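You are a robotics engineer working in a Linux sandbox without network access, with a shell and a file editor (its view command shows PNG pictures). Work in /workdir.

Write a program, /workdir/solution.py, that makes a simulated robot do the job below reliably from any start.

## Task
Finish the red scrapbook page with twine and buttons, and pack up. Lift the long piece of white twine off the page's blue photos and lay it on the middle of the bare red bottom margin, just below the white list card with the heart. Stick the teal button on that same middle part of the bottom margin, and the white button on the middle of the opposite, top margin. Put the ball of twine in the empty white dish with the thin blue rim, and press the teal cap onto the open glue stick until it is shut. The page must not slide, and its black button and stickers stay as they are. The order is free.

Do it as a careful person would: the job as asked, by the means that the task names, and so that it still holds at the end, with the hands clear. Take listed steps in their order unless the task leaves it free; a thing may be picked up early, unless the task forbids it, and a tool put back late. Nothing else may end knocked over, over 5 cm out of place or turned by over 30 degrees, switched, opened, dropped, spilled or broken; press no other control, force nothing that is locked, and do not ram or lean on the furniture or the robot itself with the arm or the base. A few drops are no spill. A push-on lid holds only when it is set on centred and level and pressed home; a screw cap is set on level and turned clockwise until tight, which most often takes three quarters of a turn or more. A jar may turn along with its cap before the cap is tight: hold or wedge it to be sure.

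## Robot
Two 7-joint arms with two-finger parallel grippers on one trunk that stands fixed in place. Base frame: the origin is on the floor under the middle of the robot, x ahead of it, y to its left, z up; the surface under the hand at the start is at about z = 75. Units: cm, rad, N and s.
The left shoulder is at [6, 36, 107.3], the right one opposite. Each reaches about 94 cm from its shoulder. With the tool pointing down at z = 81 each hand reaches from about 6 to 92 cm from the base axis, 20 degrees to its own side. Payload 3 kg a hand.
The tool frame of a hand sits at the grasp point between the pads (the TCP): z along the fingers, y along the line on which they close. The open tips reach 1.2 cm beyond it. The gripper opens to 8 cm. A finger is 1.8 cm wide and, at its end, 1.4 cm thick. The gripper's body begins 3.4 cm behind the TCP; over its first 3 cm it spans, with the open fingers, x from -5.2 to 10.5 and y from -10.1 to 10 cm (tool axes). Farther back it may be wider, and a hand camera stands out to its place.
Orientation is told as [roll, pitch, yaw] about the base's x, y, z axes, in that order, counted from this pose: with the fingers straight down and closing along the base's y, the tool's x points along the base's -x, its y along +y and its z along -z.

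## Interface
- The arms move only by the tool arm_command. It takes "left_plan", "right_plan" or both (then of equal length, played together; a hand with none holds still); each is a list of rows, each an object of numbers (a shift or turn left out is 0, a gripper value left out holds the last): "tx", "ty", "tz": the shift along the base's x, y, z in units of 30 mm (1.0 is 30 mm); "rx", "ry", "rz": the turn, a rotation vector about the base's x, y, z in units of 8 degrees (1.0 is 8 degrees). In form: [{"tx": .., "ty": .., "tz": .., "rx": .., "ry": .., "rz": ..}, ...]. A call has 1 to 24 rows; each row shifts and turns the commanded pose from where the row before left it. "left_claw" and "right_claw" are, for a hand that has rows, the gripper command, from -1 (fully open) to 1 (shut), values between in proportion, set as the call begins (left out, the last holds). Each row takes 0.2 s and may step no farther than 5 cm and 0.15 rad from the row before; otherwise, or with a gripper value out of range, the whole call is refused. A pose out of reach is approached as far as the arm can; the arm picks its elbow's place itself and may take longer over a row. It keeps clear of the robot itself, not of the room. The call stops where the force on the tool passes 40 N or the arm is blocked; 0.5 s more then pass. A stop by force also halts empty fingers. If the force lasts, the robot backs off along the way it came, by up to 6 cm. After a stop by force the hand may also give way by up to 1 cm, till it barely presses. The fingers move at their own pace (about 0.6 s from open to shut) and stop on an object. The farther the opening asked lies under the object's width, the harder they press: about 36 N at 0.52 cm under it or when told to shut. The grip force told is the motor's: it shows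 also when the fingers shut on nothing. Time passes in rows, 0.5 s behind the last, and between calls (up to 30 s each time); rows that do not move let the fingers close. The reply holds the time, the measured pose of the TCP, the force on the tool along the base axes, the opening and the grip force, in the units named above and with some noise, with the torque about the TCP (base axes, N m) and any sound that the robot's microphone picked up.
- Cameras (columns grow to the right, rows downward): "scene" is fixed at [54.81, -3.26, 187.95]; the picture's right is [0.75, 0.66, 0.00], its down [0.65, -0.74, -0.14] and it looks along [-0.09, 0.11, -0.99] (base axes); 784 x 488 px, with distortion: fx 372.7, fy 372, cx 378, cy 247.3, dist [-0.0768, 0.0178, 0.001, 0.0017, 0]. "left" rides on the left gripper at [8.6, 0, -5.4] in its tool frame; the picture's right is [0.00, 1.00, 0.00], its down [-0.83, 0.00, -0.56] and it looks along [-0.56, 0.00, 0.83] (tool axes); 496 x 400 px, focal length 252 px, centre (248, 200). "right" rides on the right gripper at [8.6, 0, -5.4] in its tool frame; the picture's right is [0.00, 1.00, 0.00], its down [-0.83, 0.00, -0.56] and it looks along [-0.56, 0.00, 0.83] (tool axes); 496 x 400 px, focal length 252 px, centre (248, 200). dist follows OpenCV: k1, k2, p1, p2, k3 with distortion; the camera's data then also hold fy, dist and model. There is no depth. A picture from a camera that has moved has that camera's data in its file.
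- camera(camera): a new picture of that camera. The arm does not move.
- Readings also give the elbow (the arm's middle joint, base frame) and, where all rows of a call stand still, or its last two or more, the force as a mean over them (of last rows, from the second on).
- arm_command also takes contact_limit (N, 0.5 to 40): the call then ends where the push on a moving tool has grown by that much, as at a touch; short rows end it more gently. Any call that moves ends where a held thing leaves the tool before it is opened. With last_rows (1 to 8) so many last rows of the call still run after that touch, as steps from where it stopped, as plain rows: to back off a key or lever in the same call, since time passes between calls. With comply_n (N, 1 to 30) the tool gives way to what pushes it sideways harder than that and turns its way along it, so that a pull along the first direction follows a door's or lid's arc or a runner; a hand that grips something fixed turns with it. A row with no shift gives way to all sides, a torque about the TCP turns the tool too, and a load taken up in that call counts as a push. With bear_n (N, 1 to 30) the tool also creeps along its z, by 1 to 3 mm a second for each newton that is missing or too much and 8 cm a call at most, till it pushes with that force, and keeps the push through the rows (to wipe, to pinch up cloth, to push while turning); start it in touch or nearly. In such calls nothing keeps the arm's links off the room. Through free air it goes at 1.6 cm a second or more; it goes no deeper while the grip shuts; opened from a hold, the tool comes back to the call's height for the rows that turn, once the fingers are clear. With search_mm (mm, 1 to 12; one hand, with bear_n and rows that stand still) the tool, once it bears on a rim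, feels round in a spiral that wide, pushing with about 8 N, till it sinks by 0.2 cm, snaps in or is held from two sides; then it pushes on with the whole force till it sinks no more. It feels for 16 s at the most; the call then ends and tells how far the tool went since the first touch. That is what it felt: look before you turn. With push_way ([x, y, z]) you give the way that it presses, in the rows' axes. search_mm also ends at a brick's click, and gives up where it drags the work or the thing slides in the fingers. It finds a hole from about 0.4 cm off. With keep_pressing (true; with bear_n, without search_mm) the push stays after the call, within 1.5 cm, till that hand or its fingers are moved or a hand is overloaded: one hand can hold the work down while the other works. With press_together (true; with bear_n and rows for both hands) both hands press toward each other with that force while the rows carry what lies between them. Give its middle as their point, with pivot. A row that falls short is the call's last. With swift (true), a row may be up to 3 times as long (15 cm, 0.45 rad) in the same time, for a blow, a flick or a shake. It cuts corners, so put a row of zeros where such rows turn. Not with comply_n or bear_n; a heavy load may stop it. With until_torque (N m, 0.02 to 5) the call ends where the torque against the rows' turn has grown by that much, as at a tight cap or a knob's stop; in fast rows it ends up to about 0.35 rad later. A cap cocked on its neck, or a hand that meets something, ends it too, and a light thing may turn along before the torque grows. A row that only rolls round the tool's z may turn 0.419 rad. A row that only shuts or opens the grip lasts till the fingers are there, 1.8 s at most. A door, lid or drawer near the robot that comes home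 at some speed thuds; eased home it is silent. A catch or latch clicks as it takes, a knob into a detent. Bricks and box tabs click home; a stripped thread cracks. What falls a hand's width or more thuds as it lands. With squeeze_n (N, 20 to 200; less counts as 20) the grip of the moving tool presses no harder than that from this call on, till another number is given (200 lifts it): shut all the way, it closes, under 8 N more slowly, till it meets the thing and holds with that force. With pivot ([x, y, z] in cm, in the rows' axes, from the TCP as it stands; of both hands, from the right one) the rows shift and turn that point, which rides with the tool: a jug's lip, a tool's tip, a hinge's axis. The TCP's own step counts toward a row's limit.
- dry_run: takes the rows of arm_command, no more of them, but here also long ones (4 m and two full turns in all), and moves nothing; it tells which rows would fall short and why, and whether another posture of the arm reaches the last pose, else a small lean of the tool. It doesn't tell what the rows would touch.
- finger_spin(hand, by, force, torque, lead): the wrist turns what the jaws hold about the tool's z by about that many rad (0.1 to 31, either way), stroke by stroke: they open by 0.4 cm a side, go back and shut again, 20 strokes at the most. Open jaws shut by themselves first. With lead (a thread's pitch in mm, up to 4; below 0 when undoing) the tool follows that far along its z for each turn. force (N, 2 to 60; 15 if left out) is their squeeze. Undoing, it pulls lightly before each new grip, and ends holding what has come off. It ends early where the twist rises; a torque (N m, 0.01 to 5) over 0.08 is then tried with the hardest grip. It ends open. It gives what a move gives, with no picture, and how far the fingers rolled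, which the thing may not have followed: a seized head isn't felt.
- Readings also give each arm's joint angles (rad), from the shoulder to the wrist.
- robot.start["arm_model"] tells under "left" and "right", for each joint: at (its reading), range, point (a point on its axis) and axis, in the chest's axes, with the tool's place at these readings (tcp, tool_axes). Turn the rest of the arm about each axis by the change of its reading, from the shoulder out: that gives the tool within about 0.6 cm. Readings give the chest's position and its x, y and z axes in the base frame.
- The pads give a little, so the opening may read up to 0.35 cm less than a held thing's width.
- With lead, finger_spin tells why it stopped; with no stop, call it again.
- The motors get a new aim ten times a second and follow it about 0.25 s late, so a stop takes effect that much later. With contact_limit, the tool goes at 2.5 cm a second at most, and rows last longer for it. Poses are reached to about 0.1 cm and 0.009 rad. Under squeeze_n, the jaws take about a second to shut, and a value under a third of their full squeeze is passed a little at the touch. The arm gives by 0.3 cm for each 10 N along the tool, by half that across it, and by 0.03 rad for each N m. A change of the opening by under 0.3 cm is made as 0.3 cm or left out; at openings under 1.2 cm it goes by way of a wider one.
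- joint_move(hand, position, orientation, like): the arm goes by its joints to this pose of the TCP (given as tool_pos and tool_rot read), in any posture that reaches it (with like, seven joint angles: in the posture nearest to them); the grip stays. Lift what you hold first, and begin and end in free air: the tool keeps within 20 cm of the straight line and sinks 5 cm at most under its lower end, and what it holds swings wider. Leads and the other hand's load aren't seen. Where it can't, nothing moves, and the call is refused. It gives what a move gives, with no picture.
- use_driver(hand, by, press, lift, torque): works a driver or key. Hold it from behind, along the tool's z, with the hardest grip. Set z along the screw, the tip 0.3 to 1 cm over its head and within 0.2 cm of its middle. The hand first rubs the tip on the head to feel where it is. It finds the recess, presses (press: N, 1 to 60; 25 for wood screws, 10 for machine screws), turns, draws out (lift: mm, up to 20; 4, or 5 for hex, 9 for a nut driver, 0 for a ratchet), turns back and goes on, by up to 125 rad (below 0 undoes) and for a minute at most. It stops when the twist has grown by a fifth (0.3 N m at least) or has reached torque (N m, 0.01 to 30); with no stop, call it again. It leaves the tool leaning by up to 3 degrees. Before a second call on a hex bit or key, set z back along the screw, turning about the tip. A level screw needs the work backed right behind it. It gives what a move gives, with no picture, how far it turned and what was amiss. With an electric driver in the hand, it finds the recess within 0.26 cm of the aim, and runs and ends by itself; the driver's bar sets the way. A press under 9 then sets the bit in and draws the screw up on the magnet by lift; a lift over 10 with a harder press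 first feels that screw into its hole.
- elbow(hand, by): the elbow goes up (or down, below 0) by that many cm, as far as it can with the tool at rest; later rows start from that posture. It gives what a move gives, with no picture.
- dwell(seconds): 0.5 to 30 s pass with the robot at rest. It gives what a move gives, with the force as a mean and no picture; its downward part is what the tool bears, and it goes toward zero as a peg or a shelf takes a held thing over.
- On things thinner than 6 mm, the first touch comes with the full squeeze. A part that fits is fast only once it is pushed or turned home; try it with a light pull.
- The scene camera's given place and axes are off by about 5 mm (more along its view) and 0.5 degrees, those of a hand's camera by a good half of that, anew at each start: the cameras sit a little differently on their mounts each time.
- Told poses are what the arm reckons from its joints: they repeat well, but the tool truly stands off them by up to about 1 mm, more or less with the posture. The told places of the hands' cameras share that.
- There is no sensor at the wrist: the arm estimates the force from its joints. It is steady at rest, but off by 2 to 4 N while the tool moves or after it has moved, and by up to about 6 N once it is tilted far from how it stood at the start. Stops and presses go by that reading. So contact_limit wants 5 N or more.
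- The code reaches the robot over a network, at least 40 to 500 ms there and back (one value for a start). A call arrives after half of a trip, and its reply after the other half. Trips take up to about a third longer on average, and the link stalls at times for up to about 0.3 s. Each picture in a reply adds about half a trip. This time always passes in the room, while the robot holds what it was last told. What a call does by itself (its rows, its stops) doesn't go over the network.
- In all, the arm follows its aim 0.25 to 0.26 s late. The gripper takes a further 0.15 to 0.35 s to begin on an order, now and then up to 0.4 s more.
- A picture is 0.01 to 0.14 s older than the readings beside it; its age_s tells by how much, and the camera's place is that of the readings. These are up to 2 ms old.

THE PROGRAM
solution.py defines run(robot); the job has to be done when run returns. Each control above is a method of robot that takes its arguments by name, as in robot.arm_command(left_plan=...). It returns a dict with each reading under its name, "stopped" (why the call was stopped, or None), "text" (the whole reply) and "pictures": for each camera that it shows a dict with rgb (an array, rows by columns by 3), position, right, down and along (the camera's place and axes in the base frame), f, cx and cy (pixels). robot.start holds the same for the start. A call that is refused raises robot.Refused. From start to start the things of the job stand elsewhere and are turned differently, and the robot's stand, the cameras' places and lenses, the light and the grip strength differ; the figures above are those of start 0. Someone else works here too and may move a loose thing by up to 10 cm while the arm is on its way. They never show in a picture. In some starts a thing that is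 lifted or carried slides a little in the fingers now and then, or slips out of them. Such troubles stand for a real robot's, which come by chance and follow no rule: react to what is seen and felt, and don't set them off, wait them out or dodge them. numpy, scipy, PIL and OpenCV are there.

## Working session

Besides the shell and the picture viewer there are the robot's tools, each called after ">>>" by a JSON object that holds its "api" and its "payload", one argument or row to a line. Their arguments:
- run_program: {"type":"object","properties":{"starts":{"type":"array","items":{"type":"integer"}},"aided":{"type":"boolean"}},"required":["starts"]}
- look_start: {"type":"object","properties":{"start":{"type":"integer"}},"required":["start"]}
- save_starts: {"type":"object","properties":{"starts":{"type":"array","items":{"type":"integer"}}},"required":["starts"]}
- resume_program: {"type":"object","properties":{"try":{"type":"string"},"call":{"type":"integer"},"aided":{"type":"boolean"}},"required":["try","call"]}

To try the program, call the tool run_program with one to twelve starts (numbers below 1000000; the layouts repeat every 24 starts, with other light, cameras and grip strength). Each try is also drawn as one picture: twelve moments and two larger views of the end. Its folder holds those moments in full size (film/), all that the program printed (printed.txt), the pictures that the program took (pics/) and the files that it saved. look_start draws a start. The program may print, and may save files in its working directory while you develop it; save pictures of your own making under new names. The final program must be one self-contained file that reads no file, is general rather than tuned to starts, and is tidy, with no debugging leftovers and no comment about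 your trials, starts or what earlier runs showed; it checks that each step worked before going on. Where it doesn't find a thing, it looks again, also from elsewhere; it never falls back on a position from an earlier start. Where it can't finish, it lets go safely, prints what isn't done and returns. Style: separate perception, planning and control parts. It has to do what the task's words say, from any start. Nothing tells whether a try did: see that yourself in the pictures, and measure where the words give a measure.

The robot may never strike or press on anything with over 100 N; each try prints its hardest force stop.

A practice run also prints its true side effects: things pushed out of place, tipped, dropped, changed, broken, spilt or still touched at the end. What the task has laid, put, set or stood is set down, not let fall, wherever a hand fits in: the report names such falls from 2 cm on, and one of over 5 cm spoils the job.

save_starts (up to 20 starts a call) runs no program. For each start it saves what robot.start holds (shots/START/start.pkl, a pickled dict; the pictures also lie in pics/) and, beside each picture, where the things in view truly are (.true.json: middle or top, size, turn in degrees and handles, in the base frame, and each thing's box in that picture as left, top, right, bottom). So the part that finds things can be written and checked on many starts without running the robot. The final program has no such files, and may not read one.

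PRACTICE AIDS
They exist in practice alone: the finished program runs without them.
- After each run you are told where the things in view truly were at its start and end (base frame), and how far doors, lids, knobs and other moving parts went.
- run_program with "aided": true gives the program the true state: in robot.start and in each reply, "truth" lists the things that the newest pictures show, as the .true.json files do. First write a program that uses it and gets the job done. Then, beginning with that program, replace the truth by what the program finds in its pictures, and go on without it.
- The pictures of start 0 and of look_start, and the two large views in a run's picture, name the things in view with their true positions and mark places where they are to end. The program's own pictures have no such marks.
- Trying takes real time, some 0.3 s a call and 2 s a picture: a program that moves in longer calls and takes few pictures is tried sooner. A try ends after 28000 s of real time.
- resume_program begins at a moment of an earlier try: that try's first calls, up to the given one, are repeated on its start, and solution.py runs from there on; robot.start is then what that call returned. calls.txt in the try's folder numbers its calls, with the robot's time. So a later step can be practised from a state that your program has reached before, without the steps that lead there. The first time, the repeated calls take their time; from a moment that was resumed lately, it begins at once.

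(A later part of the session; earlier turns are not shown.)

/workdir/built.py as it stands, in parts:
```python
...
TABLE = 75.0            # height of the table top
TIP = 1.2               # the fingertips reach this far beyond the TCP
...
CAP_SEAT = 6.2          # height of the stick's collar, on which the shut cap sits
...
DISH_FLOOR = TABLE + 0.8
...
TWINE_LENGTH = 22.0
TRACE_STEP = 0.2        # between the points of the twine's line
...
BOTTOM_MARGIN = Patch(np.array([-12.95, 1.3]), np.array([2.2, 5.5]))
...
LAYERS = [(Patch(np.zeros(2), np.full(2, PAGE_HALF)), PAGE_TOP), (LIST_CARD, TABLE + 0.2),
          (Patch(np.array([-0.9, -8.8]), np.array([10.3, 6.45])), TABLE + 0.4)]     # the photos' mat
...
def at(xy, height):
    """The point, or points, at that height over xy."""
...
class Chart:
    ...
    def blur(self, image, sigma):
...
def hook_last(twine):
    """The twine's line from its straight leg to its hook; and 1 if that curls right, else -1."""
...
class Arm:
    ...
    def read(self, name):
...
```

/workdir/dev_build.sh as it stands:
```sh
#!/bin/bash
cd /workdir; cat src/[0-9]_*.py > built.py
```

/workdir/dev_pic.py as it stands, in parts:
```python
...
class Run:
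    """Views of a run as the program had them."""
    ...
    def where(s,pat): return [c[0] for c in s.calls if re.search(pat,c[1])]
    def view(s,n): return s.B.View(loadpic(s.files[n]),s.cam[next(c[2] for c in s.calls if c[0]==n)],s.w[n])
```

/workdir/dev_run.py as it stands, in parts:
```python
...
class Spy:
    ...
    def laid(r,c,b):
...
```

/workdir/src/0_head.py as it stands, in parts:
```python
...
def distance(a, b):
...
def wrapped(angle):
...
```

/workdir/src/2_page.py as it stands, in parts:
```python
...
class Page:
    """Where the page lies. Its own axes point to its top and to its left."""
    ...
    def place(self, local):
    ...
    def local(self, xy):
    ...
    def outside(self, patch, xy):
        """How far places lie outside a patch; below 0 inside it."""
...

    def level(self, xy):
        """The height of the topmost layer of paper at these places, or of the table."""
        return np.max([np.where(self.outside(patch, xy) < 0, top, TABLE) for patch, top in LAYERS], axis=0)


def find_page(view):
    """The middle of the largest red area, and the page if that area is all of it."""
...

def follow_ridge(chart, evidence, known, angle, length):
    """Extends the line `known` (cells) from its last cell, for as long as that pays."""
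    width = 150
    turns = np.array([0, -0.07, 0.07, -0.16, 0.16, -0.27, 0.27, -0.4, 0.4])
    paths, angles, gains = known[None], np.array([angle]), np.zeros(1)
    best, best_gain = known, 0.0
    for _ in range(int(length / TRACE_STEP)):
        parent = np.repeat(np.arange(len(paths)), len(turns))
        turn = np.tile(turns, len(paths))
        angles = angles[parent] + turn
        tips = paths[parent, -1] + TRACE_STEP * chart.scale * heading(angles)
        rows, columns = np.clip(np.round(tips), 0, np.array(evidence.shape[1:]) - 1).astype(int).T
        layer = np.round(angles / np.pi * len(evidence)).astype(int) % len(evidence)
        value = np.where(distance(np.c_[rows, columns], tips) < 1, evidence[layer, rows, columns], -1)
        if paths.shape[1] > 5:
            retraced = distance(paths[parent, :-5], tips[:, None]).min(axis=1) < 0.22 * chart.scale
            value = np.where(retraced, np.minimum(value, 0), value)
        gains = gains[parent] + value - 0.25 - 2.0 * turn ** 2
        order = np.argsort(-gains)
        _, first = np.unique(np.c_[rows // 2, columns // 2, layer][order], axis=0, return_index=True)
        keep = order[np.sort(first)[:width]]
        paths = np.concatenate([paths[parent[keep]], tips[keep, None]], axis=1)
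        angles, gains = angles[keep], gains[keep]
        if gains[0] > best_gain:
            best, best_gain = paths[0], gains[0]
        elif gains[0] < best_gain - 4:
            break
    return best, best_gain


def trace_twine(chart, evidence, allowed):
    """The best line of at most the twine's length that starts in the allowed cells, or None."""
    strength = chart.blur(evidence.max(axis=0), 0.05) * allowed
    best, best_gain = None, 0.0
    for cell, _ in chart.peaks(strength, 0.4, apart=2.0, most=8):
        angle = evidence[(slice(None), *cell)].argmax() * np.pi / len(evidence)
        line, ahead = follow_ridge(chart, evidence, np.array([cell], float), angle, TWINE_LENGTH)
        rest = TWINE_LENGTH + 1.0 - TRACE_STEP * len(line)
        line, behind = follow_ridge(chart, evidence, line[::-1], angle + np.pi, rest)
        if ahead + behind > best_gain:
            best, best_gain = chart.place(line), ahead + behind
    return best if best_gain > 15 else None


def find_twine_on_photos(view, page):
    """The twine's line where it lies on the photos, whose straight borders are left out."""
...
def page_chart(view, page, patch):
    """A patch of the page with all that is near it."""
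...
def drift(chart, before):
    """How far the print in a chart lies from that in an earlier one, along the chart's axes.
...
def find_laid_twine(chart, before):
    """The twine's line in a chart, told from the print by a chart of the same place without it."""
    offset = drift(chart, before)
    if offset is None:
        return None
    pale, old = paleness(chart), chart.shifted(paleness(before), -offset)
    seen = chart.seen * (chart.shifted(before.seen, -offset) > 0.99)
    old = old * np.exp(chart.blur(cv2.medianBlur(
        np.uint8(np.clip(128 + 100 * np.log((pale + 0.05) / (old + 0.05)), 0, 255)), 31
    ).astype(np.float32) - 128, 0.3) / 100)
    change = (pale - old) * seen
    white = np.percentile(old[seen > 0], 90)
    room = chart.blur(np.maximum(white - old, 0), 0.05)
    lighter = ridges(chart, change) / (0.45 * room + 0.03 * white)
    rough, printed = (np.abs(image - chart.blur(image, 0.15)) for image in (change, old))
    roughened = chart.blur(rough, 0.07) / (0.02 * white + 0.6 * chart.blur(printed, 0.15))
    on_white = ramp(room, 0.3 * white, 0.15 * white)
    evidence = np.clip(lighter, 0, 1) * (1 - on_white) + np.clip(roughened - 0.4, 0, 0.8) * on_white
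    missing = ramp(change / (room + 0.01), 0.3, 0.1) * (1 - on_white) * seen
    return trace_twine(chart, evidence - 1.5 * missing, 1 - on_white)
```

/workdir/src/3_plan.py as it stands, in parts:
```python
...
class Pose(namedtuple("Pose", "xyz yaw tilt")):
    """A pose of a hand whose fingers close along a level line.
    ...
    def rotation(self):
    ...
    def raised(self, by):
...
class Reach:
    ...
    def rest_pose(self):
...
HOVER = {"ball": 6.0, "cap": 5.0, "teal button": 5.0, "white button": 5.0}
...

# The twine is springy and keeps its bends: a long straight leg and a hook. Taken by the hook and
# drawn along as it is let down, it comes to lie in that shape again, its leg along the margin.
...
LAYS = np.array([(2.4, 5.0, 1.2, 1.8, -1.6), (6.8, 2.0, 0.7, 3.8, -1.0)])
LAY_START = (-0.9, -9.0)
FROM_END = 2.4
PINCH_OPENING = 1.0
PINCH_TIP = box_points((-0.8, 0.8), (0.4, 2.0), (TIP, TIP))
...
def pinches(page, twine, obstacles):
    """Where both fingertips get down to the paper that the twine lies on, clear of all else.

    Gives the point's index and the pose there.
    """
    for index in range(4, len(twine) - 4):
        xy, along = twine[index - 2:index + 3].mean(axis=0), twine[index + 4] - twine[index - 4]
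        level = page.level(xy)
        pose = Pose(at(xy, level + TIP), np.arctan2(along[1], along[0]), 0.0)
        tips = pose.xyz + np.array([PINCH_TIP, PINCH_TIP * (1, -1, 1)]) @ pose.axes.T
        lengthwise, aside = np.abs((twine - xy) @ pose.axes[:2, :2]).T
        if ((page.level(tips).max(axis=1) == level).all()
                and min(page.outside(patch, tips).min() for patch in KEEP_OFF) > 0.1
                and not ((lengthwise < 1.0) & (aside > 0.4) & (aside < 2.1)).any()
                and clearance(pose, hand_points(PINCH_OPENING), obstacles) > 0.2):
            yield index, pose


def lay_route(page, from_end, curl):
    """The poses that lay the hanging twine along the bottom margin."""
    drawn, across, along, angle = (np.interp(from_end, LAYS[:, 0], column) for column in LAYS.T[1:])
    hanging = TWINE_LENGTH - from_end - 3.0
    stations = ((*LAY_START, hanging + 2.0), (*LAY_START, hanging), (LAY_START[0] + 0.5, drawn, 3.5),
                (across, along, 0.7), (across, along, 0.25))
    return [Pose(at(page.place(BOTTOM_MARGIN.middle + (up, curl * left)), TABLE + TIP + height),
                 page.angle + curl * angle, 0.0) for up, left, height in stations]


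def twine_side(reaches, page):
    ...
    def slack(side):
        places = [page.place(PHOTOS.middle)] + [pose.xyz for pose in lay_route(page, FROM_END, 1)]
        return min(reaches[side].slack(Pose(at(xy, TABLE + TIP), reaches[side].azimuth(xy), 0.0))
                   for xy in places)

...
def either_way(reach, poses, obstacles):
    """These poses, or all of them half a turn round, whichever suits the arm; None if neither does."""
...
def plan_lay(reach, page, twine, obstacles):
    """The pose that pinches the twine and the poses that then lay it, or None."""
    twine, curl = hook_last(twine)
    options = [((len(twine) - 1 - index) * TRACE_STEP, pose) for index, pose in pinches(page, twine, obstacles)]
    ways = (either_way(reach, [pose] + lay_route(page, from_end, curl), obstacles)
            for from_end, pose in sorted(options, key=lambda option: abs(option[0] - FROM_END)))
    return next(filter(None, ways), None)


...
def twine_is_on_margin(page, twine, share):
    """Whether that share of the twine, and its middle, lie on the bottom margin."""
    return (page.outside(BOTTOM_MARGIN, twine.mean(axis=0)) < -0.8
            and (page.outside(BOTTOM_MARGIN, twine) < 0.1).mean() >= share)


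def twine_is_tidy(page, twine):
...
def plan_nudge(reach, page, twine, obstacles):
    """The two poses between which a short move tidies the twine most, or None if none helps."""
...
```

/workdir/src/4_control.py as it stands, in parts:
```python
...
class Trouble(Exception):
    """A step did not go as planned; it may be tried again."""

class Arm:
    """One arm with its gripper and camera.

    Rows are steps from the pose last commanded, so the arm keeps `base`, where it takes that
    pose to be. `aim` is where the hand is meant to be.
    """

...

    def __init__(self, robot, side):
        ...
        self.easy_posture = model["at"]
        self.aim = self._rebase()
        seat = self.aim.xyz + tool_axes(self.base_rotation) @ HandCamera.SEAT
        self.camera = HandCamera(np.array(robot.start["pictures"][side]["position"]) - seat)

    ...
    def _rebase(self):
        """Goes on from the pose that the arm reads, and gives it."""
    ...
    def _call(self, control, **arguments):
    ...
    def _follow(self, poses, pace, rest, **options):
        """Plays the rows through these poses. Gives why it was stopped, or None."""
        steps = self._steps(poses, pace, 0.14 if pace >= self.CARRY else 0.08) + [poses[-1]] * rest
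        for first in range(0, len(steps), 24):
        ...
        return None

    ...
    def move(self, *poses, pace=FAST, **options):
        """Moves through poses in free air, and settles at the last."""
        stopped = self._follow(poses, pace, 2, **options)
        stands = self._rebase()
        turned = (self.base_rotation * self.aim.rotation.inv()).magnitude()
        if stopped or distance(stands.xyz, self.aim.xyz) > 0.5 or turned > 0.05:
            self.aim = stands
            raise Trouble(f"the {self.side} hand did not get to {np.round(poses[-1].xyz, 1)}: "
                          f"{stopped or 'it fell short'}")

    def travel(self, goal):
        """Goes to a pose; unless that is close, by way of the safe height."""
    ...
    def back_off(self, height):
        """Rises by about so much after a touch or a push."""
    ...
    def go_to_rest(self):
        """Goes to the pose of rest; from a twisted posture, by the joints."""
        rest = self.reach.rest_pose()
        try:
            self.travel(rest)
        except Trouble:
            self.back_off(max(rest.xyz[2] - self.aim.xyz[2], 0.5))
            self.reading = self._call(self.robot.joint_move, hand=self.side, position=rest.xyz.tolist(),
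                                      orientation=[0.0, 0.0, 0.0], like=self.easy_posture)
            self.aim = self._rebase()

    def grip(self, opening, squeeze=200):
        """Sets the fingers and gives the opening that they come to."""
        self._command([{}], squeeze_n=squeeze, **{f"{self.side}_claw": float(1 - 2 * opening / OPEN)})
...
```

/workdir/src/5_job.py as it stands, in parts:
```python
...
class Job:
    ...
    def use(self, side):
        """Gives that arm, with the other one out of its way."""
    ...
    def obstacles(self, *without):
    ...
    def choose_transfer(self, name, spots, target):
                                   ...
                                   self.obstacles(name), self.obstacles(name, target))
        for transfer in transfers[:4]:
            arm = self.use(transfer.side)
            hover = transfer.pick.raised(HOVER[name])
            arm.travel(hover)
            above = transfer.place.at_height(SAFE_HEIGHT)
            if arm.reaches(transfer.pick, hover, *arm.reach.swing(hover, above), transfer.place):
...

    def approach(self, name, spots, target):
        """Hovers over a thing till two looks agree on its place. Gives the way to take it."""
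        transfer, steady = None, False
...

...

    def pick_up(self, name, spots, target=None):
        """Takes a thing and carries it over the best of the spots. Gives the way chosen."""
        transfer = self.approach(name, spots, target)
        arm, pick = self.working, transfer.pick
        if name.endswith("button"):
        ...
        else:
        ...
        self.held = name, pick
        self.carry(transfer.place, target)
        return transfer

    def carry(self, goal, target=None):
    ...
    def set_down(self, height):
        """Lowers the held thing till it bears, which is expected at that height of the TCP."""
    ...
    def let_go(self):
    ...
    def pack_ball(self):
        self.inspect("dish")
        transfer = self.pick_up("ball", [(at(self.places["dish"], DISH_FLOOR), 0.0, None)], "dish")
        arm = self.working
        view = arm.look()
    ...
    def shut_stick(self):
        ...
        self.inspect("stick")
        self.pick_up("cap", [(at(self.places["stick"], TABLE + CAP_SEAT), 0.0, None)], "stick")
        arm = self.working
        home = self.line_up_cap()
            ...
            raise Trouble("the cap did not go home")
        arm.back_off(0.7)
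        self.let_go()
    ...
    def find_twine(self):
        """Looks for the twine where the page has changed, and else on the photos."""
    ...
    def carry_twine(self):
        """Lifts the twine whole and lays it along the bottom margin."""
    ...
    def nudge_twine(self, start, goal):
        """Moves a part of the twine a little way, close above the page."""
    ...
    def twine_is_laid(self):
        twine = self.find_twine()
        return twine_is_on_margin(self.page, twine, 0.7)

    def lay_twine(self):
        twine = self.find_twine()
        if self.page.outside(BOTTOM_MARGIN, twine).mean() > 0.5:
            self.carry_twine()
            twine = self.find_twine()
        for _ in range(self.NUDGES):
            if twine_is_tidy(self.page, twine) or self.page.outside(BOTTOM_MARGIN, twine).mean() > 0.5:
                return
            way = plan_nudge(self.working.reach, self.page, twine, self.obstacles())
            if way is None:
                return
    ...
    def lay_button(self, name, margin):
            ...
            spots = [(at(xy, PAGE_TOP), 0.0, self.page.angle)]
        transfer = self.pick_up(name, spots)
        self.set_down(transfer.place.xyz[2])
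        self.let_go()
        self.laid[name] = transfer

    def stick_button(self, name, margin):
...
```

View /workdir/view/a.png

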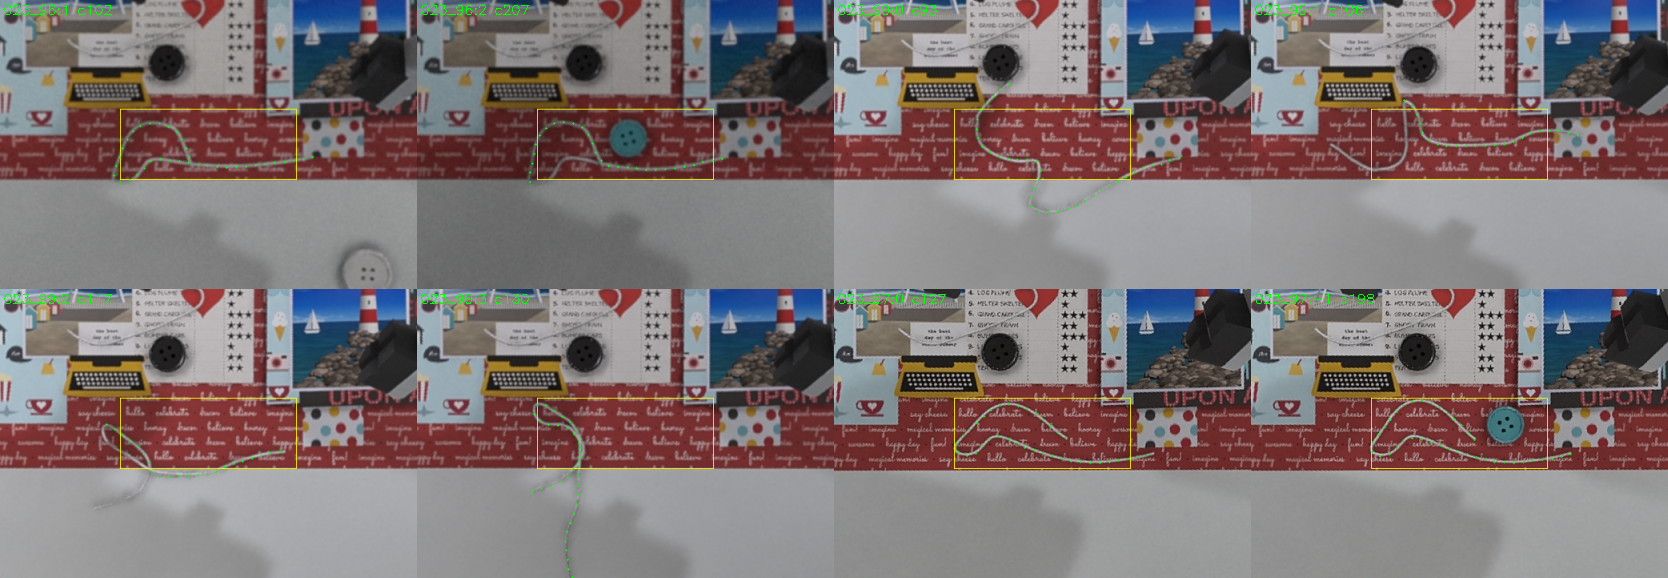

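```bash
cd /workdir && cat /tmp/t2.py; cat dev_pic.py; cat dev_charts.py
```

```text
import sys; sys.path.insert(0,'/workdir')
from dev_pic import *; import built as B, numpy as np, time
from dev_charts import draw
np.set_printoptions(precision=2,suppress=True)
ims=[]
for name,ix in [a.split(':') for a in sys.argv[1:]]:
    r=Run(name)
    for n0 in r.where('locate_page/look_down_on'):
        ov=r.view(n0); m,page=B.find_page(ov)
        if page: break
    v=r.view(r.where('locate_page/page_view')[0]); sh=B.drift(*(B.page_chart(e,page,B.BOTTOM_MARGIN) for e in (v,ov)))
    page=B.Page(page.place(sh),page.angle); before=B.page_chart(v,page,B.BOTTOM_MARGIN)
    ns=[n for n in r.where('find_twine/(track_page/)?page_view') if B.distance(r.view(n).origin,v.origin)<1.5]
    for i in map(int,ix.split(',')):
        c=B.page_chart(r.view(ns[i]),page,B.BOTTOM_MARGIN); line=B.find_laid_twine(c,before)
        if line is not None:
            tw,curl=B.hook_last(line); print(name,i,sh,len(line),'curl',curl,'A',page.local(tw[0])-B.BOTTOM_MARGIN.middle,'pinches e',np.round([(len(tw)-1-i)*.2 for i,_ in B.pinches(page,tw,[])][::-4],1))
        ims.append(draw(('c',c.middle,c.axes,c.mid_cell,np.uint8(np.clip(c.colour*150,0,255)),line,ns[i]),name))
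while len(ims)%4: ims.append(ims[0]*0)
cv2.imwrite('view/a.png',np.vstack([np.hstack(ims[i:i+4]) for i in range(0,len(ims),4)]))
import glob,re,os,json,cv2,numpy as np
def camcalls(d): return [(int(m[1]),m[2],m[3],l) for l in open(d+'/log.txt') if (m:=re.match(r'(\d+) (\S*) cam (\w)',l))]
def picfiles(d): return sorted((f for f in glob.glob(d+'/pics/*.png') if not os.path.basename(f).startswith('000_')),key=lambda f:int(os.path.basename(f).split('_')[0]))
def picfile(d,n): return picfiles(d)[[c[0] for c in camcalls(d)].index(n)]
def loadpic(f):
    p=json.load(open(f[:-4]+'.json')); p['rgb']=cv2.imread(f)[...,::-1].copy(); return p
def offset(d,side):
    known={'runs/019_start49':{'l':(0,-0.01,-0.02),'r':(0.02,0.11,0.01)},'runs/017_start0':{'l':(-0.06,0,-0.02),'r':(0.1,0.01,0.01)}}
    for l in open(d+'/log.txt'):
        if l.startswith('offset '+side): return np.array(l.split()[2:],float)
    return np.array(known.get(d,{}).get(side,(0,0,0)),float)
class Run:
    """Views of a run as the program had them."""
    def __init__(s,d):
        import built as B
        s.d=d=d if d.startswith(('runs','data')) else 'runs/'+d.replace('_','_start'); s.calls=camcalls(d); s.files=dict(zip([c[0] for c in s.calls],picfiles(d))); s.cam={}; s.B=B
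        for side in sorted({c[2] for c in s.calls}):
            s.cam[side]=B.HandCamera(offset(d,side)); s.cam[side].calibrate([loadpic(s.files[c[0]]) for c in s.calls if c[2]==side][:4])
        s.w={}; w=8.0; s.truth={}; tr={}
        for l in open(d+'/log.txt'):
            if m:=re.match(r'(\d+) .* arm .* w([\d.-]+) g',l): w=float(m[2])
            elif m:=re.match(r'(\d+) \S* cam',l):
                s.w[int(m[1])]=w; tr={**tr,**{k:np.array(json.loads(v)) for k,v in re.findall(r'(\w+):(\[[^\]]*\])',l)}}; s.truth[int(m[1])]=tr
    def where(s,pat): return [c[0] for c in s.calls if re.search(pat,c[1])]
    def view(s,n): return s.B.View(loadpic(s.files[n]),s.cam[next(c[2] for c in s.calls if c[0]==n)],s.w[n])
import sys,pickle,cv2,numpy as np,built as B
# dev_charts.py run_start:i,j,k ...   (indices of margin charts)
def charts(d): return [c for c in pickle.load(open('runs/'+d.replace('_','_start')+'/charts.pkl','rb'))]
def draw(c,label,z=0.8):
    _,mid,axes,mc,img,line,call=c; im=img[...,::-1].copy()
    cell=lambda xy:((np.asarray(xy)-mid)@axes.T*20+mc)
    h=B.BOTTOM_MARGIN.half*20; cv2.rectangle(im,tuple(np.int32(mc-h)[::-1]),tuple(np.int32(mc+h)[::-1]),(0,255,255),1)
    if line is not None:
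        for p in cell(line)[::3]: cv2.circle(im,tuple(np.int32(p[::-1])),1,(0,255,0),-1)
    im=cv2.resize(im[::-1,::-1],None,fx=z,fy=z,interpolation=cv2.INTER_AREA); cv2.putText(im,label+' c%d'%call,(3,14),0,0.45,(0,255,0),1); return im
if __name__=='__main__':
    ims=[]; cols=4
    for a in sys.argv[1:]:
        d,ix=a.split(':')
        try: cs=[c for c in charts(d) if c[0]=='chart' and c[4].shape[:2]==(361,521)]
        except FileNotFoundError: print(d,'none'); continue
        print(d,len(cs),open('runs/'+d.replace('_','_start')+'/log.txt').readline().strip())
        for i in (range(len(cs)) if ix=='all' else map(int,ix.split(','))): ims.append(draw(cs[i],a.split(':')[0]+':%d'%i))
    cols=min(cols,len(ims))
    while len(ims)%cols: ims.append(ims[0]*0)
    cv2.imwrite('view/a.png',np.vstack([np.hstack(ims[i:i+cols]) for i in range(0,len(ims),cols)]))
```

```bash
cd /workdir && python - <<'E'
import re
p='src/2_page.py'; s=open(p).read()
s=s.replace('''def follow_ridge(chart, evidence, known, angle, length):
    """Extends the line `known` (cells) from its last cell, for as long as that pays."""
    width = 150
    turns = np.array([0, -0.07, 0.07, -0.16, 0.16, -0.27, 0.27, -0.4, 0.4])
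    paths, angles, gains = known[None], np.array([angle]), np.zeros(1)
    best, best_gain = known, 0.0
    for _ in range(int(length / TRACE_STEP)):
''','''def follow_ridge(chart, evidence, known, angles):
    """Extends the line `known` (cells) from its last cell, setting out at one of the angles.

    It goes on for as long as that pays, up to the twine's length. Gives the line and the gain.
    """
    width = 150
    turns = np.array([0, -0.07, 0.07, -0.16, 0.16, -0.27, 0.27, -0.4, 0.4])
    paths, angles, gains = np.array([known] * len(angles)), np.array(angles), np.zeros(len(angles))
    best, best_gain = known, 0.0
    for _ in range(len(known), int((TWINE_LENGTH + 1.0) / TRACE_STEP)):
''')
s=s.replace('''        line, ahead = follow_ridge(chart, evidence, np.array([cell], float), angle, TWINE_LENGTH)
        rest = TWINE_LENGTH + 1.0 - TRACE_STEP * len(line)
        line, behind = follow_ridge(chart, evidence, line[::-1], angle + np.pi, rest)
        if ahead + behind > best_gain:
            best, best_gain = chart.place(line), ahead + behind
    return best if best_gain > 15 else None
''','''        line, ahead = follow_ridge(chart, evidence, np.array([cell], float), [angle])
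        line, behind = follow_ridge(chart, evidence, line[::-1], [angle + np.pi])
        if ahead + behind > best_gain:
            best, best_gain = line, ahead + behind
    if best_gain < 15:
        return None
    for _ in range(4):      # past a hairpin bend at either end, the line may go on in any direction
        longer, gain = follow_ridge(chart, evidence, best[::-1], np.arange(16) * np.pi / 8)
        best = longer if gain > 5 else best[::-1]
    return chart.place(best)
''')
open(p,'w').write(s)
E
./dev_build.sh; python /tmp/t2.py 023_96:1,2,3 023_99:1,2,3,4,5 023_97:1,3 023_107:1,2
```

```text
023_96 1 [ 0.12 -0.17] 108 curl 1 A [-0.74 -6.52] pinches e [ 4.4 11.4 15.  15.8 16.6 17.4 18.2 19.  19.8 20.6]
023_96 2 [ 0.12 -0.17] 108 curl -1 A [-0.82 -6.05] pinches e [ 8.4  9.2 14.6 15.4 16.2 17.  17.8 18.6 19.4 20.2]Traceback (most recent call last):
  File "/tmp/t2.py", line 15, in <module>
    c=B.page_chart(r.view(ns[i]),page,B.BOTTOM_MARGIN); line=B.find_laid_twine(c,before)
                          ~~^^^
IndexError: list index out of range
```

View /workdir/view/a.png

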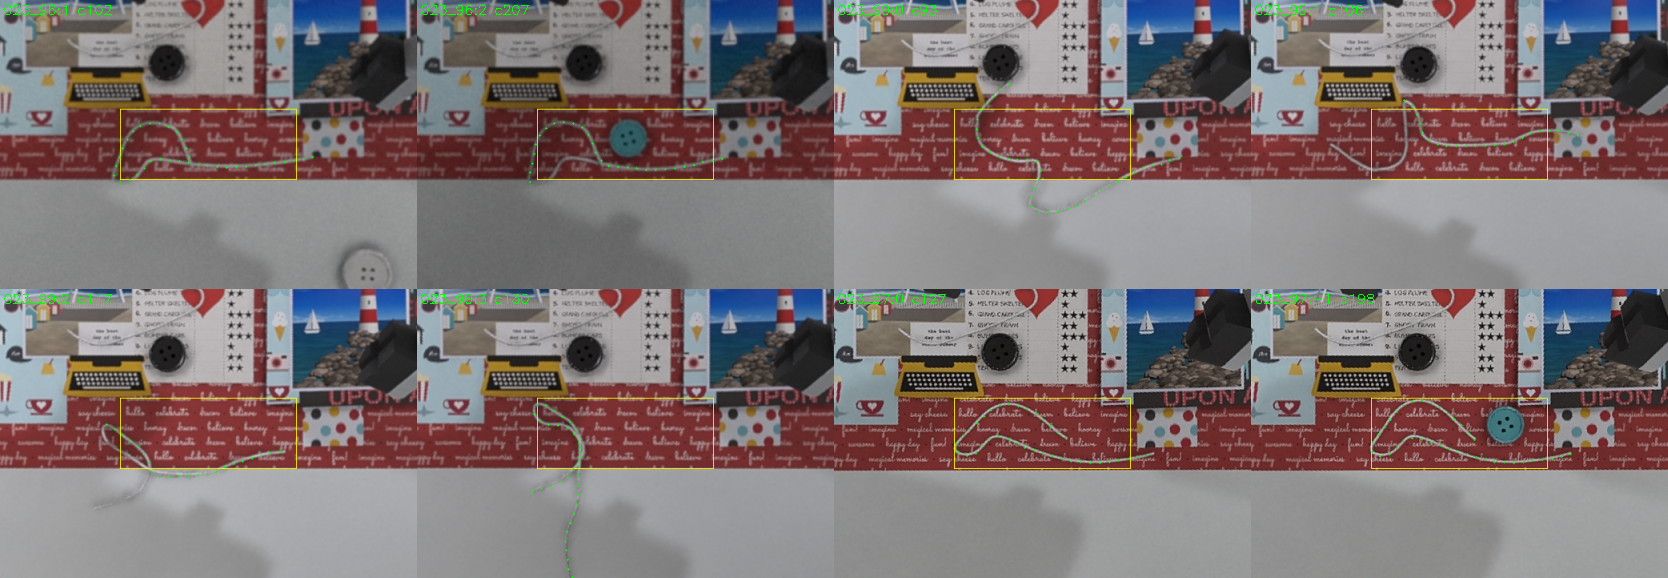

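```bash
cd /workdir && python /tmp/t2.py 023_96:-1 023_99:1,2,3,4,5 023_97:-1 023_107:1 | cut -c1-150
```

```text
023_96 -1 [ 0.12 -0.17] 108 curl -1 A [-0.82 -6.05] pinches e [ 8.4  9.2 14.6 15.4 16.2 17.  17.8 18.6 19.4 20.2]
023_99 1 [ 0.03 -0.02] 104 curl 1 A [ 0.96 -7.47] pinches e [ 0.8  1.6  2.4  3.2  4.   4.8  5.6 11.8 12.6 13.4 14.2 15.  15.8]
023_99 2 [ 0.03 -0.02] 110 curl -1 A [-0.67 -4.77] pinches e [16.4 17.2 18.  18.8 19.6 20.4]
023_99 3 [ 0.03 -0.02] 115 curl -1 A [-8.48 -5.81] pinches e [ 3.6  4.4  5.2  6.   6.8  8.6  9.4 10.2 11.  11.8 12.6 15.  15.8 16.6
 17.4 18.2 19.  19.8 20.6 21.4]
023_99 4 [ 0.03 -0.02] 115 curl 1 A [-8.52 10.73] pinches e [ 6.6  7.4  8.2  9.  10.8 11.6 12.4 13.2 14.  14.8 17.4 18.2 19.  19.8
 20.6 21.4]
023_99 5 [ 0.03 -0.02] 115 curl -1 A [-8.52  1.94] pinches e [ 4.  13.  17.4 18.2 19.  19.8]
023_97 -1 [0.08 0.34] 113 curl 1 A [-1.18 -7.02] pinches e [17.2 18.  18.8 19.6 20.4 21.2]
023_107 1 [-0.02  0.02] 110 curl -1 A [ 0.28 -3.06] pinches e [2.2 8.  8.8 9.6]
```

View /workdir/view/a.png

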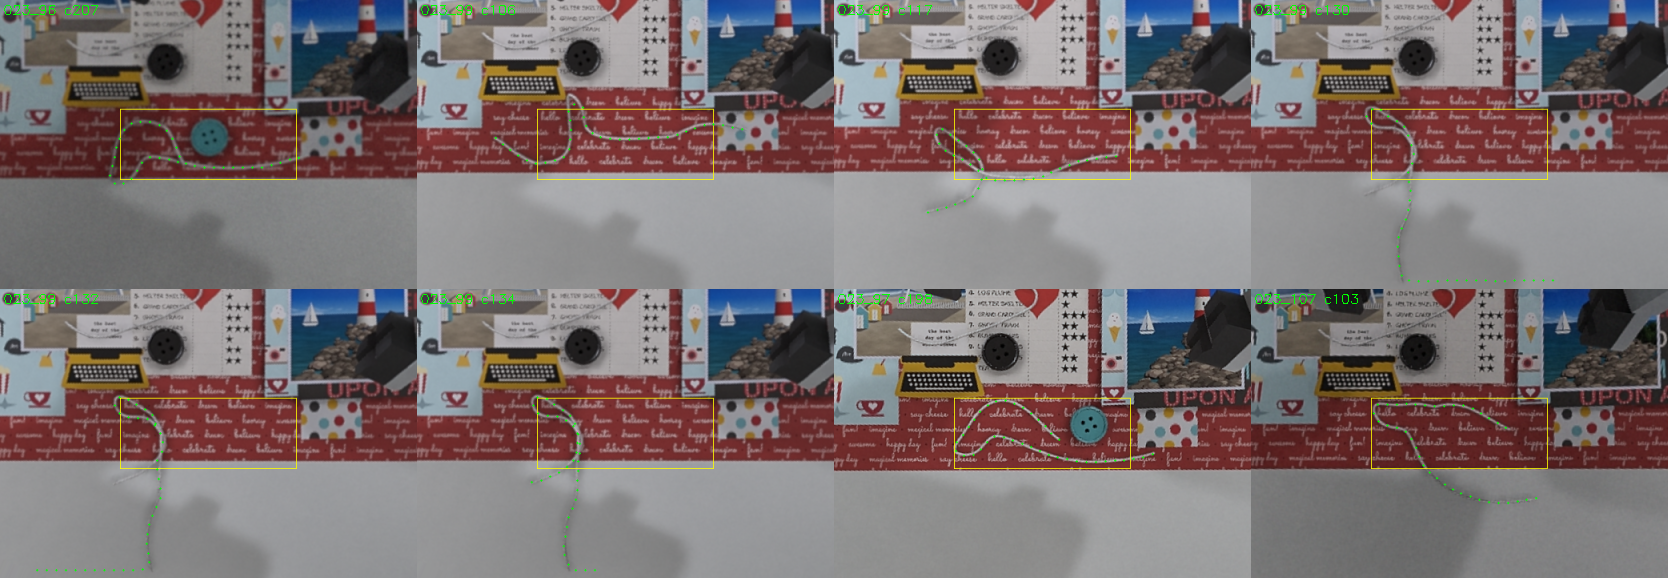

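```bash
cd /workdir && python - <<'E'
def sub(p,*pairs):
    s=open(p).read()
    for a,b in pairs:
        assert s.count(a)==1,(p,a,s.count(a)); s=s.replace(a,b)
    open(p,'w').write(s)
sub('src/2_page.py',
('''    return trace_twine(chart, evidence - 1.5 * missing, 1 - on_white)
''','''    inner = cv2.erode(seen, np.ones((13, 13)), borderValue=0)
    return trace_twine(chart, (evidence - 1.5 * missing) * inner, 1 - on_white)
'''),
('''    def level(self, xy):
        """The height of the topmost layer of paper at these places, or of the table."""
        return np.max([np.where(self.outside(patch, xy) < 0, top, TABLE) for patch, top in LAYERS], axis=0)
''','''    def level(self, xy, grown=0.0):
        """The height of the topmost paper at these places, were each layer so much wider all round."""
        return np.max([np.where(self.outside(patch, xy) < grown, top, TABLE) for patch, top in LAYERS],
                      axis=0)
'''))
s=open('src/3_plan.py').read()
a=s.index('# The twine is springy'); b=s.index('PINCH_OPENING = 1.0')
s=s[:a]+'''# The twine is springy and keeps its bends: a long straight leg and a hook. Taken where the hook
# begins and drawn along as it is let down, it comes to lie in that shape, its leg along the margin.
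HOLD_AT = 15.2          # where it is taken, from its straight end
LAY_PATH = ((0.0, -9.0), (0.5, 3.0), (0.6, 4.0))    # of the hand: up and left of the margin's middle
LAY_ANGLE = -0.65       # the heading on the page of the part that is held
'''+s[b:]
open('src/3_plan.py','w').write(s)
sub('src/3_plan.py',
('''    """Where both fingertips get down to the paper that the twine lies on, clear of all else.

    Gives the point's index and the pose there.
    """''','''    """Where both fingertips get down to the paper that the twine lies on, clear of all else.

    A tip that stood on the page alone would drag it. Gives the point's index and the pose there.
    """'''),
('''        if ((page.level(tips).max(axis=1) == level).all()
''','''        if (all((page.level(tips, grown).max(axis=1) == level).all() for grown in (-0.5, 0.25))
'''),
('''def lay_route(page, from_end, curl):
    """The poses that lay the hanging twine along the bottom margin."""
    drawn, across, along, angle = (np.interp(from_end, LAYS[:, 0], column) for column in LAYS.T[1:])
    hanging = TWINE_LENGTH - from_end - 3.0
    stations = ((*LAY_START, hanging + 2.0), (*LAY_START, hanging), (LAY_START[0] + 0.5, drawn, 3.5),
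                (across, along, 0.7), (across, along, 0.25))
    return [Pose(at(page.place(BOTTOM_MARGIN.middle + (up, curl * left)), TABLE + TIP + height),
                 page.angle + curl * angle, 0.0) for up, left, height in stations]
''','''def lay_route(page, held_at, curl):
    """The poses that lay the hanging twine along the bottom margin."""
    first, low, last = page.place(BOTTOM_MARGIN.middle + np.multiply(LAY_PATH, (1, curl)))
    hanging = max(held_at, TWINE_LENGTH - held_at) - 3.0
    stations = (first, hanging + 2.0), (first, hanging), (low, 3.5), (last, 0.7), (last, 0.25)
    return [Pose(at(xy, TABLE + TIP + height), page.angle + curl * LAY_ANGLE, 0.0) for xy, height in stations]
'''),
('lay_route(page, FROM_END, 1)','lay_route(page, HOLD_AT, 1)'),
('''    options = [((len(twine) - 1 - index) * TRACE_STEP, pose) for index, pose in pinches(page, twine, obstacles)]
    ways = (either_way(reach, [pose] + lay_route(page, from_end, curl), obstacles)
            for from_end, pose in sorted(options, key=lambda option: abs(option[0] - FROM_END)))
''','''    options = [(index * TRACE_STEP, pose) for index, pose in pinches(page, twine, obstacles)]
    ways = (either_way(reach, [pose] + lay_route(page, held_at, curl), obstacles)
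            for held_at, pose in sorted(options, key=lambda option: abs(option[0] - HOLD_AT)))
'''),
('''            and (page.outside(BOTTOM_MARGIN, twine) < 0.1).mean() >= share)
''','''            and (page.outside(BOTTOM_MARGIN, twine) < 0.1).sum() * TRACE_STEP >= share * TWINE_LENGTH)
'''))
sub('src/4_control.py',
('''class Arm:
''','''class OutOfReach(Trouble):
    """A hand fell short of its pose without meeting anything."""


class Arm:
'''),
('''        """Plays the rows through these poses. Gives why it was stopped, or None."""
''','''        """Plays the rows through these poses. Gives why it was stopped on the way, or None."""
'''),
('''                self.aim = self._rebase()
                return stopped or "it fell short"
''','''                self.aim = self._rebase()
                return stopped
'''),
('''        stopped = self._follow(poses, pace, 2, **options)
        stands = self._rebase()
        turned = (self.base_rotation * self.aim.rotation.inv()).magnitude()
        if stopped or distance(stands.xyz, self.aim.xyz) > 0.5 or turned > 0.05:
            self.aim = stands
            raise Trouble(f"the {self.side} hand did not get to {np.round(poses[-1].xyz, 1)}: "
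                          f"{stopped or 'it fell short'}")
''','''        stopped = self._follow(poses, pace, 2, **options)
        stands, goal = self._rebase(), poses[-1]
        if stopped:
            raise Trouble(f"the {self.side} hand was {stopped}")
        if distance(stands.xyz, goal.xyz) > 0.5 or (self.base_rotation * goal.rotation.inv()).magnitude() > 0.05:
            self.aim = stands
            raise OutOfReach(f"the {self.side} hand did not get to {np.round(goal.xyz, 1)}")
'''),
('''        """Goes to the pose of rest; from a twisted posture, by the joints."""
        rest = self.reach.rest_pose()
        try:
            self.travel(rest)
        except Trouble:
            self.back_off(max(rest.xyz[2] - self.aim.xyz[2], 0.5))
            self.reading = self._call(self.robot.joint_move, hand=self.side, position=rest.xyz.tolist(),
                                      orientation=[0.0, 0.0, 0.0], like=self.easy_posture)
            self.aim = self._rebase()
''','''        """Goes to the pose of rest; from a twisted posture, by the joints."""
        rest = self.reach.rest_pose()
        try:
            self.travel(rest)
            if abs(self.read("joint angles")[2] - self.easy_posture[2]) < 1.0:
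                return
        except OutOfReach:
            self.back_off(max(rest.xyz[2] - self.aim.xyz[2], 0.5))
        self.reading = self._call(self.robot.joint_move, hand=self.side, position=rest.xyz.tolist(),
                                  orientation=[0.0, 0.0, 0.0], like=self.easy_posture)
        self.aim = self._rebase()
'''))
sub('src/5_job.py',
('''        for transfer in transfers[:4]:
            arm = self.use(transfer.side)
            hover = transfer.pick.raised(HOVER[name])
            arm.travel(hover)
''','''        for transfer in transfers[:5]:
            arm = self.use(transfer.side)
            hover = transfer.pick.raised(HOVER[name])
            try:
                arm.travel(hover)
            except OutOfReach:
                self.rest()
                continue
'''),
('''    def approach(self, name, spots, target):
''','''    def approach(self, name, spots, target=None):
'''),
('''    def pick_up(self, name, spots, target=None):
        """Takes a thing and carries it over the best of the spots. Gives the way chosen."""
        transfer = self.approach(name, spots, target)
        arm, pick''','''    def pick_up(self, name, transfer, target=None):
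        """Takes the thing under the hand and carries it over its place."""
        arm, pick'''),
('''        self.carry(transfer.place, target)
        return transfer
''','''        self.carry(transfer.place, target)
'''),
('''        transfer = self.pick_up("ball", [(at(self.places["dish"], DISH_FLOOR), 0.0, None)], "dish")
''','''        transfer = self.approach("ball", [(at(self.places["dish"], DISH_FLOOR), 0.0, None)], "dish")
        self.pick_up("ball", transfer, "dish")
'''),
('''        self.pick_up("cap", [(at(self.places["stick"], TABLE + CAP_SEAT), 0.0, None)], "stick")
''','''        transfer = self.approach("cap", [(at(self.places["stick"], TABLE + CAP_SEAT), 0.0, None)], "stick")
        self.pick_up("cap", transfer, "stick")
'''),
('arm.back_off(0.7)','arm.back_off(0.35)'),
('''        transfer = self.pick_up(name, spots)
        self.set_down(transfer.place.xyz[2])
        self.let_go()
        self.laid[name] = transfer
''','''        transfer = self.approach(name, spots)
        if distance(self.places[name], transfer.goal[:2]) > 0.6:
            self.pick_up(name, transfer)
            self.set_down(transfer.place.xyz[2])
            self.let_go()
        self.laid[name] = transfer
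'''),
('''        twine = self.find_twine()
        if self.page.outside(BOTTOM_MARGIN, twine).mean() > 0.5:
            self.carry_twine()
            twine = self.find_twine()
        for _ in range(self.NUDGES):
            if twine_is_tidy(self.page, twine) or self.page.outside(BOTTOM_MARGIN, twine).mean() > 0.5:
                return
            way = plan_nudge(self.working.reach, self.page, twine, self.obstacles())
            if way is None:
                return
            self.nudge_twine(*way)
            twine = self.find_twine()
''','''        self.find_twine()
        self.carry_twine()
        for _ in range(self.NUDGES):
            twine = self.find_twine()
            if twine_is_tidy(self.page, twine) or self.page.outside(BOTTOM_MARGIN, twine).mean() > 1.0:
                return
            way = plan_nudge(self.working.reach, self.page, twine, self.obstacles())
            if way is None:
                return
            self.nudge_twine(*way)
'''))
E
./dev_build.sh; python /tmp/t2.py 023_99:3,4,5 | cut -c1-100; python dev_mock.py 0 0 8 13 | tail; python dev_mock.py 0.1 1 2 3 4 | tail -30 | cut -c1-150
```

```text
023_99 3 [ 0.03 -0.02] 113 curl 1 A [-8.11 -3.29] pinches e [ 6.6  7.4  8.2  9.  11.  11.8 12.6 13.4
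 20.6 21.4]
023_99 4 [ 0.03 -0.02] 115 curl 1 A [-8.02 11.27] pinches e [ 6.6  7.4  8.2  9.  11.  11.8 12.6 13.4
 20.6 21.4]
023_99 5 [ 0.03 -0.02] 86 curl 1 A [-4.16  3.09] pinches e [ 4.   4.8 12.8 13.6]
All done.
start 0 calls 174 time 386
All done.
start 8 calls 170 time 383
All done.
start 13 calls 163 time 359
All done.
start 1 calls 250 time 540
All done.
start 2 calls 200 time 442
To stick on the white button: the right hand was slipped.
All done.
start 3 calls 191 time 427
To shut the glue stick: the stick is not under the cap.
All done.
start 4 calls 257 time 527
```

```bash
cd /workdir && python - <<'E'
p='src/2_page.py'; s=open(p).read()
a='''    old = old * np.exp(chart.blur(cv2.medianBlur(
        np.uint8(np.clip(128 + 100 * np.log((pale + 0.05) / (old + 0.05)), 0, 255)), 31
    ).astype(np.float32) - 128, 0.3) / 100)
'''
b='''    relit = np.uint8(np.clip(128 + 100 * np.log((pale + 0.05) / (old + 0.05)) * seen, 0, 255))
    old = old * np.exp(chart.blur(cv2.medianBlur(relit, 31).astype(np.float32) - 128, 0.3) / 100)
'''
assert a in s; open(p,'w').write(s.replace(a,b))
E
./dev_build.sh; python /tmp/t2.py 023_99:3,4,5 023_107:1,2 023_103:1,3,5| cut -c1-100
cat > /tmp/init.py <<'E'
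import sys; sys.path.insert(0,'/workdir')
from dev_pic import *; import built as B, numpy as np, pickle
np.set_printoptions(precision=2,suppress=True,linewidth=200)
for name in sys.argv[1:]:
    r=Run(name)
    for n0 in r.where('locate_page/look_down_on'):
        ov=r.view(n0); m,page=B.find_page(ov)
        if page: break
    n=r.where('locate_page/page_view')[0]
    v=r.view(n); sh=B.drift(*(B.page_chart(e,page,B.BOTTOM_MARGIN) for e in (v,ov)))
    page=B.Page(page.place(sh),page.angle)
    tw=B.find_twine_on_photos(r.view([k for k in r.where('find_twine/page_view') if k>n][0]),page)
    tw,curl=B.hook_last(tw); P=sorted(B.pinches(page,tw,[]),key=lambda p:abs(p[0]*.2-B.HOLD_AT)); i,p=P[0]
    print(name,len(tw),curl,'A',page.local(tw[0]),'E',page.local(tw[-1]),'pinch %.1f'%(i*.2),page.local(p.xyz),'%.2f'%B.wrapped(p.yaw-page.angle),sorted(round(q[0]*.2,1) for q in P if 12<q[0]*.2<19))
E
python /tmp/init.py 023_{96..107}
```

```text
023_99 3 [ 0.03 -0.02] 109 curl -1 A [-8.22  3.53] pinches e [ 4.2  5.   5.8 14.  18.  18.8 19.6 20.
023_99 4 [ 0.03 -0.02] 107 curl 1 A [-8.08  3.63] pinches e [ 3.4  4.2  5.  12.8 13.6 17.4 18.2 19. 
023_99 5 [ 0.03 -0.02] 108 curl -1 A [-8.22  3.57] pinches e [ 4.2  5.  17.6 18.4 19.2 20. ]
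023_107 1 [-0.02  0.02] 110 curl -1 A [ 0.24 -3.07] pinches e [7.6 8.4 9.2]
023_107 2 [-0.02  0.02] 111 curl 1 A [-1.52 -6.35] pinches e [19.]
023_103 1 [0.07 0.02] 114 curl -1 A [-0.85 -9.44] pinches e [ 5.4  6.2  7.  14.  20.4 21.2]
023_103 3 [0.07 0.02] 112 curl -1 A [-3.26  7.97] pinches e [2.2]
023_103 5 [0.07 0.02] 111 curl -1 A [-1.28  6.22] pinches e [14.4 15.2 16.  16.8 17.6]
023_96 111 1 A [ 7.18 -6.51] E [-2.33 -2.28] pinch 15.8 [-5.34 -6.56] 2.07 [15.8, 16.0, 16.2, 16.4, 16.6, 16.8, 17.0, 17.2, 17.4, 17.6, 17.8, 18.0, 18.2, 18.4, 18.6, 18.8]
023_97 112 1 A [ 7.32 -6.61] E [-2.19 -2.34] pinch 15.6 [-5.25 -6.89] 2.11 [15.6, 15.8, 16.0, 16.2, 16.4, 16.6, 16.8, 17.0, 17.2, 17.4, 17.6, 17.8, 18.0, 18.2, 18.4, 18.6, 18.8]
023_98 111 1 A [ 7.22 -6.48] E [-2.33 -2.34] pinch 15.8 [-5.33 -6.62] 2.06 [15.8, 16.0, 16.2, 16.4, 16.6, 16.8, 17.0, 17.2, 17.4, 17.6, 17.8, 18.0, 18.2, 18.4, 18.6, 18.8]
023_99 111 1 A [ 7.32 -6.49] E [-2.33 -2.38] pinch 15.8 [-5.3  -6.71] 2.08 [15.8, 16.0, 16.2, 16.4, 16.6, 16.8, 17.0, 17.2, 17.4, 17.6, 17.8, 18.0, 18.2, 18.4, 18.6, 18.8]
023_100 111 1 A [ 7.27 -6.55] E [-2.21 -2.34] pinch 15.6 [-5.24 -6.78] 2.05 [15.6, 15.8, 16.0, 16.2, 16.4, 16.6, 16.8, 17.0, 17.2, 17.4, 17.6, 17.8, 18.0, 18.2, 18.4, 18.6, 18.8]
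023_101 110 1 A [ 7.2 -6.6] E [-2.21 -2.41] pinch 15.6 [-5.25 -6.68] 2.06 [15.6, 15.8, 16.0, 16.2, 16.4, 16.6, 16.8, 17.0, 17.2, 17.4, 17.6, 17.8, 18.0, 18.2, 18.4, 18.6, 18.8]
023_102 111 1 A [ 7.3  -6.51] E [-2.23 -2.38] pinch 15.6 [-5.13 -6.83] 2.06 [15.6, 15.8, 16.0, 16.2, 16.4, 16.6, 16.8, 17.0, 17.2, 17.4, 17.6, 17.8, 18.0, 18.2, 18.4, 18.6, 18.8]
023_103 111 1 A [ 7.24 -6.67] E [-2.22 -2.37] pinch 15.6 [-5.34 -6.8 ] 2.04 [15.6, 15.8, 16.0, 16.2, 16.4, 16.6, 16.8, 17.0, 17.2, 17.4, 17.6, 17.8, 18.0, 18.2, 18.4, 18.6, 18.8]
023_104 111 1 A [ 7.14 -6.67] E [-2.29 -2.46] pinch 15.6 [-5.35 -6.88] 2.02 [15.6, 15.8, 16.0, 16.2, 16.4, 16.6, 16.8, 17.0, 17.2, 17.4, 17.6, 17.8, 18.0, 18.2, 18.4, 18.6, 18.8]
023_105 112 1 A [ 7.37 -6.51] E [-2.21 -2.25] pinch 15.8 [-5.29 -6.67] 2.06 [15.8, 16.0, 16.2, 16.4, 16.6, 16.8, 17.0, 17.2, 17.4, 17.6, 17.8, 18.0, 18.2, 18.4, 18.6, 18.8]
023_106 111 1 A [ 7.37 -6.52] E [-2.27 -2.42] pinch 15.8 [-5.32 -6.68] 2.03 [15.8, 16.0, 16.2, 16.4, 16.6, 16.8, 17.0, 17.2, 17.4, 17.6, 17.8, 18.0, 18.2, 18.4, 18.6, 18.8]
023_107 111 1 A [ 7.32 -6.57] E [-2.18 -2.35] pinch 15.4 [-5.13 -6.9 ] 2.08 [15.4, 15.6, 15.8, 16.0, 16.2, 16.4, 16.6, 16.8, 17.0, 17.2, 17.4, 17.6, 17.8, 18.0, 18.2, 18.4, 18.6, 18.8]
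```

```bash
cd /workdir && for s in $(seq 96 107); do head -1 runs/023_start$s/log.txt | tr '\n' ' '; grep -m1 plan_lay runs/023_start$s/log.txt | sed 's/np.float64//g; s/array//g' | tr '\n' ' '; grep -m1 twine_is_tidy runs/023_start$s/log.txt; done | grep "(6"
```

```text
variant (6.8, 3.0, 0.6, 4.0, -0.7, -0.4)    plan_lay (([-5.25, -6.89]), (2.01), ([0.63, 3.9 ]), (-0.84))    twine_is_tidy True share 0.94 mid [-0.4   0.53]
variant (6.8, 2.5, 0.7, 4.0, -0.8, -0.7)    plan_lay (([-5.33, -6.62]), (-1.18), ([0.77, 3.7 ]), (2.14))    twine_is_tidy True share 0.94 mid [-0.48  0.61]
variant (6.8, 2.0, 0.5, 4.0, -1.05, -1.2)    plan_lay (([-5.24, -6.78]), (-1.18), ([0.56, 3.8 ]), (1.95))    twine_is_tidy False share 0.66 mid [-1.15  1.02]
variant (6.0, 3.0, 1.0, 3.8, -0.9, -0.7)    plan_lay (([-5.48, -6.31]), (1.91), ([1. , 3.8]), (-1.0))    twine_is_tidy False share 0.49 mid [-0.38  1.09]
```

```bash
cd /workdir && sed -i 's/^HOLD_AT = 15.2 /HOLD_AT = 15.6 /' src/3_plan.py && ./dev_build.sh && cat > solution.py <<'E'
import sys; sys.path.insert(0,'/workdir')
import numpy as np, dev_run, built as B
V=[(((-0.3,-9),(0.2,3.2),(0.63,3.9)),-0.75),(((0.0,-9),(0.5,3.0),(0.6,4.0)),-0.62),(((0.3,-9),(0.8,3.2),(0.7,3.9)),-0.72),(((0.0,-9),(0.5,3.7),(0.6,4.4)),-0.7)]
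def tweak(n,spy):
    B.LAY_PATH,B.LAY_ANGLE=v=V[n%len(V)]; spy.f.write(f'variant {v}\n')
def run(robot): dev_run.run(robot,tweak)
E
rm -rf /tmp/tickets/*
```

```text
(no output)
```

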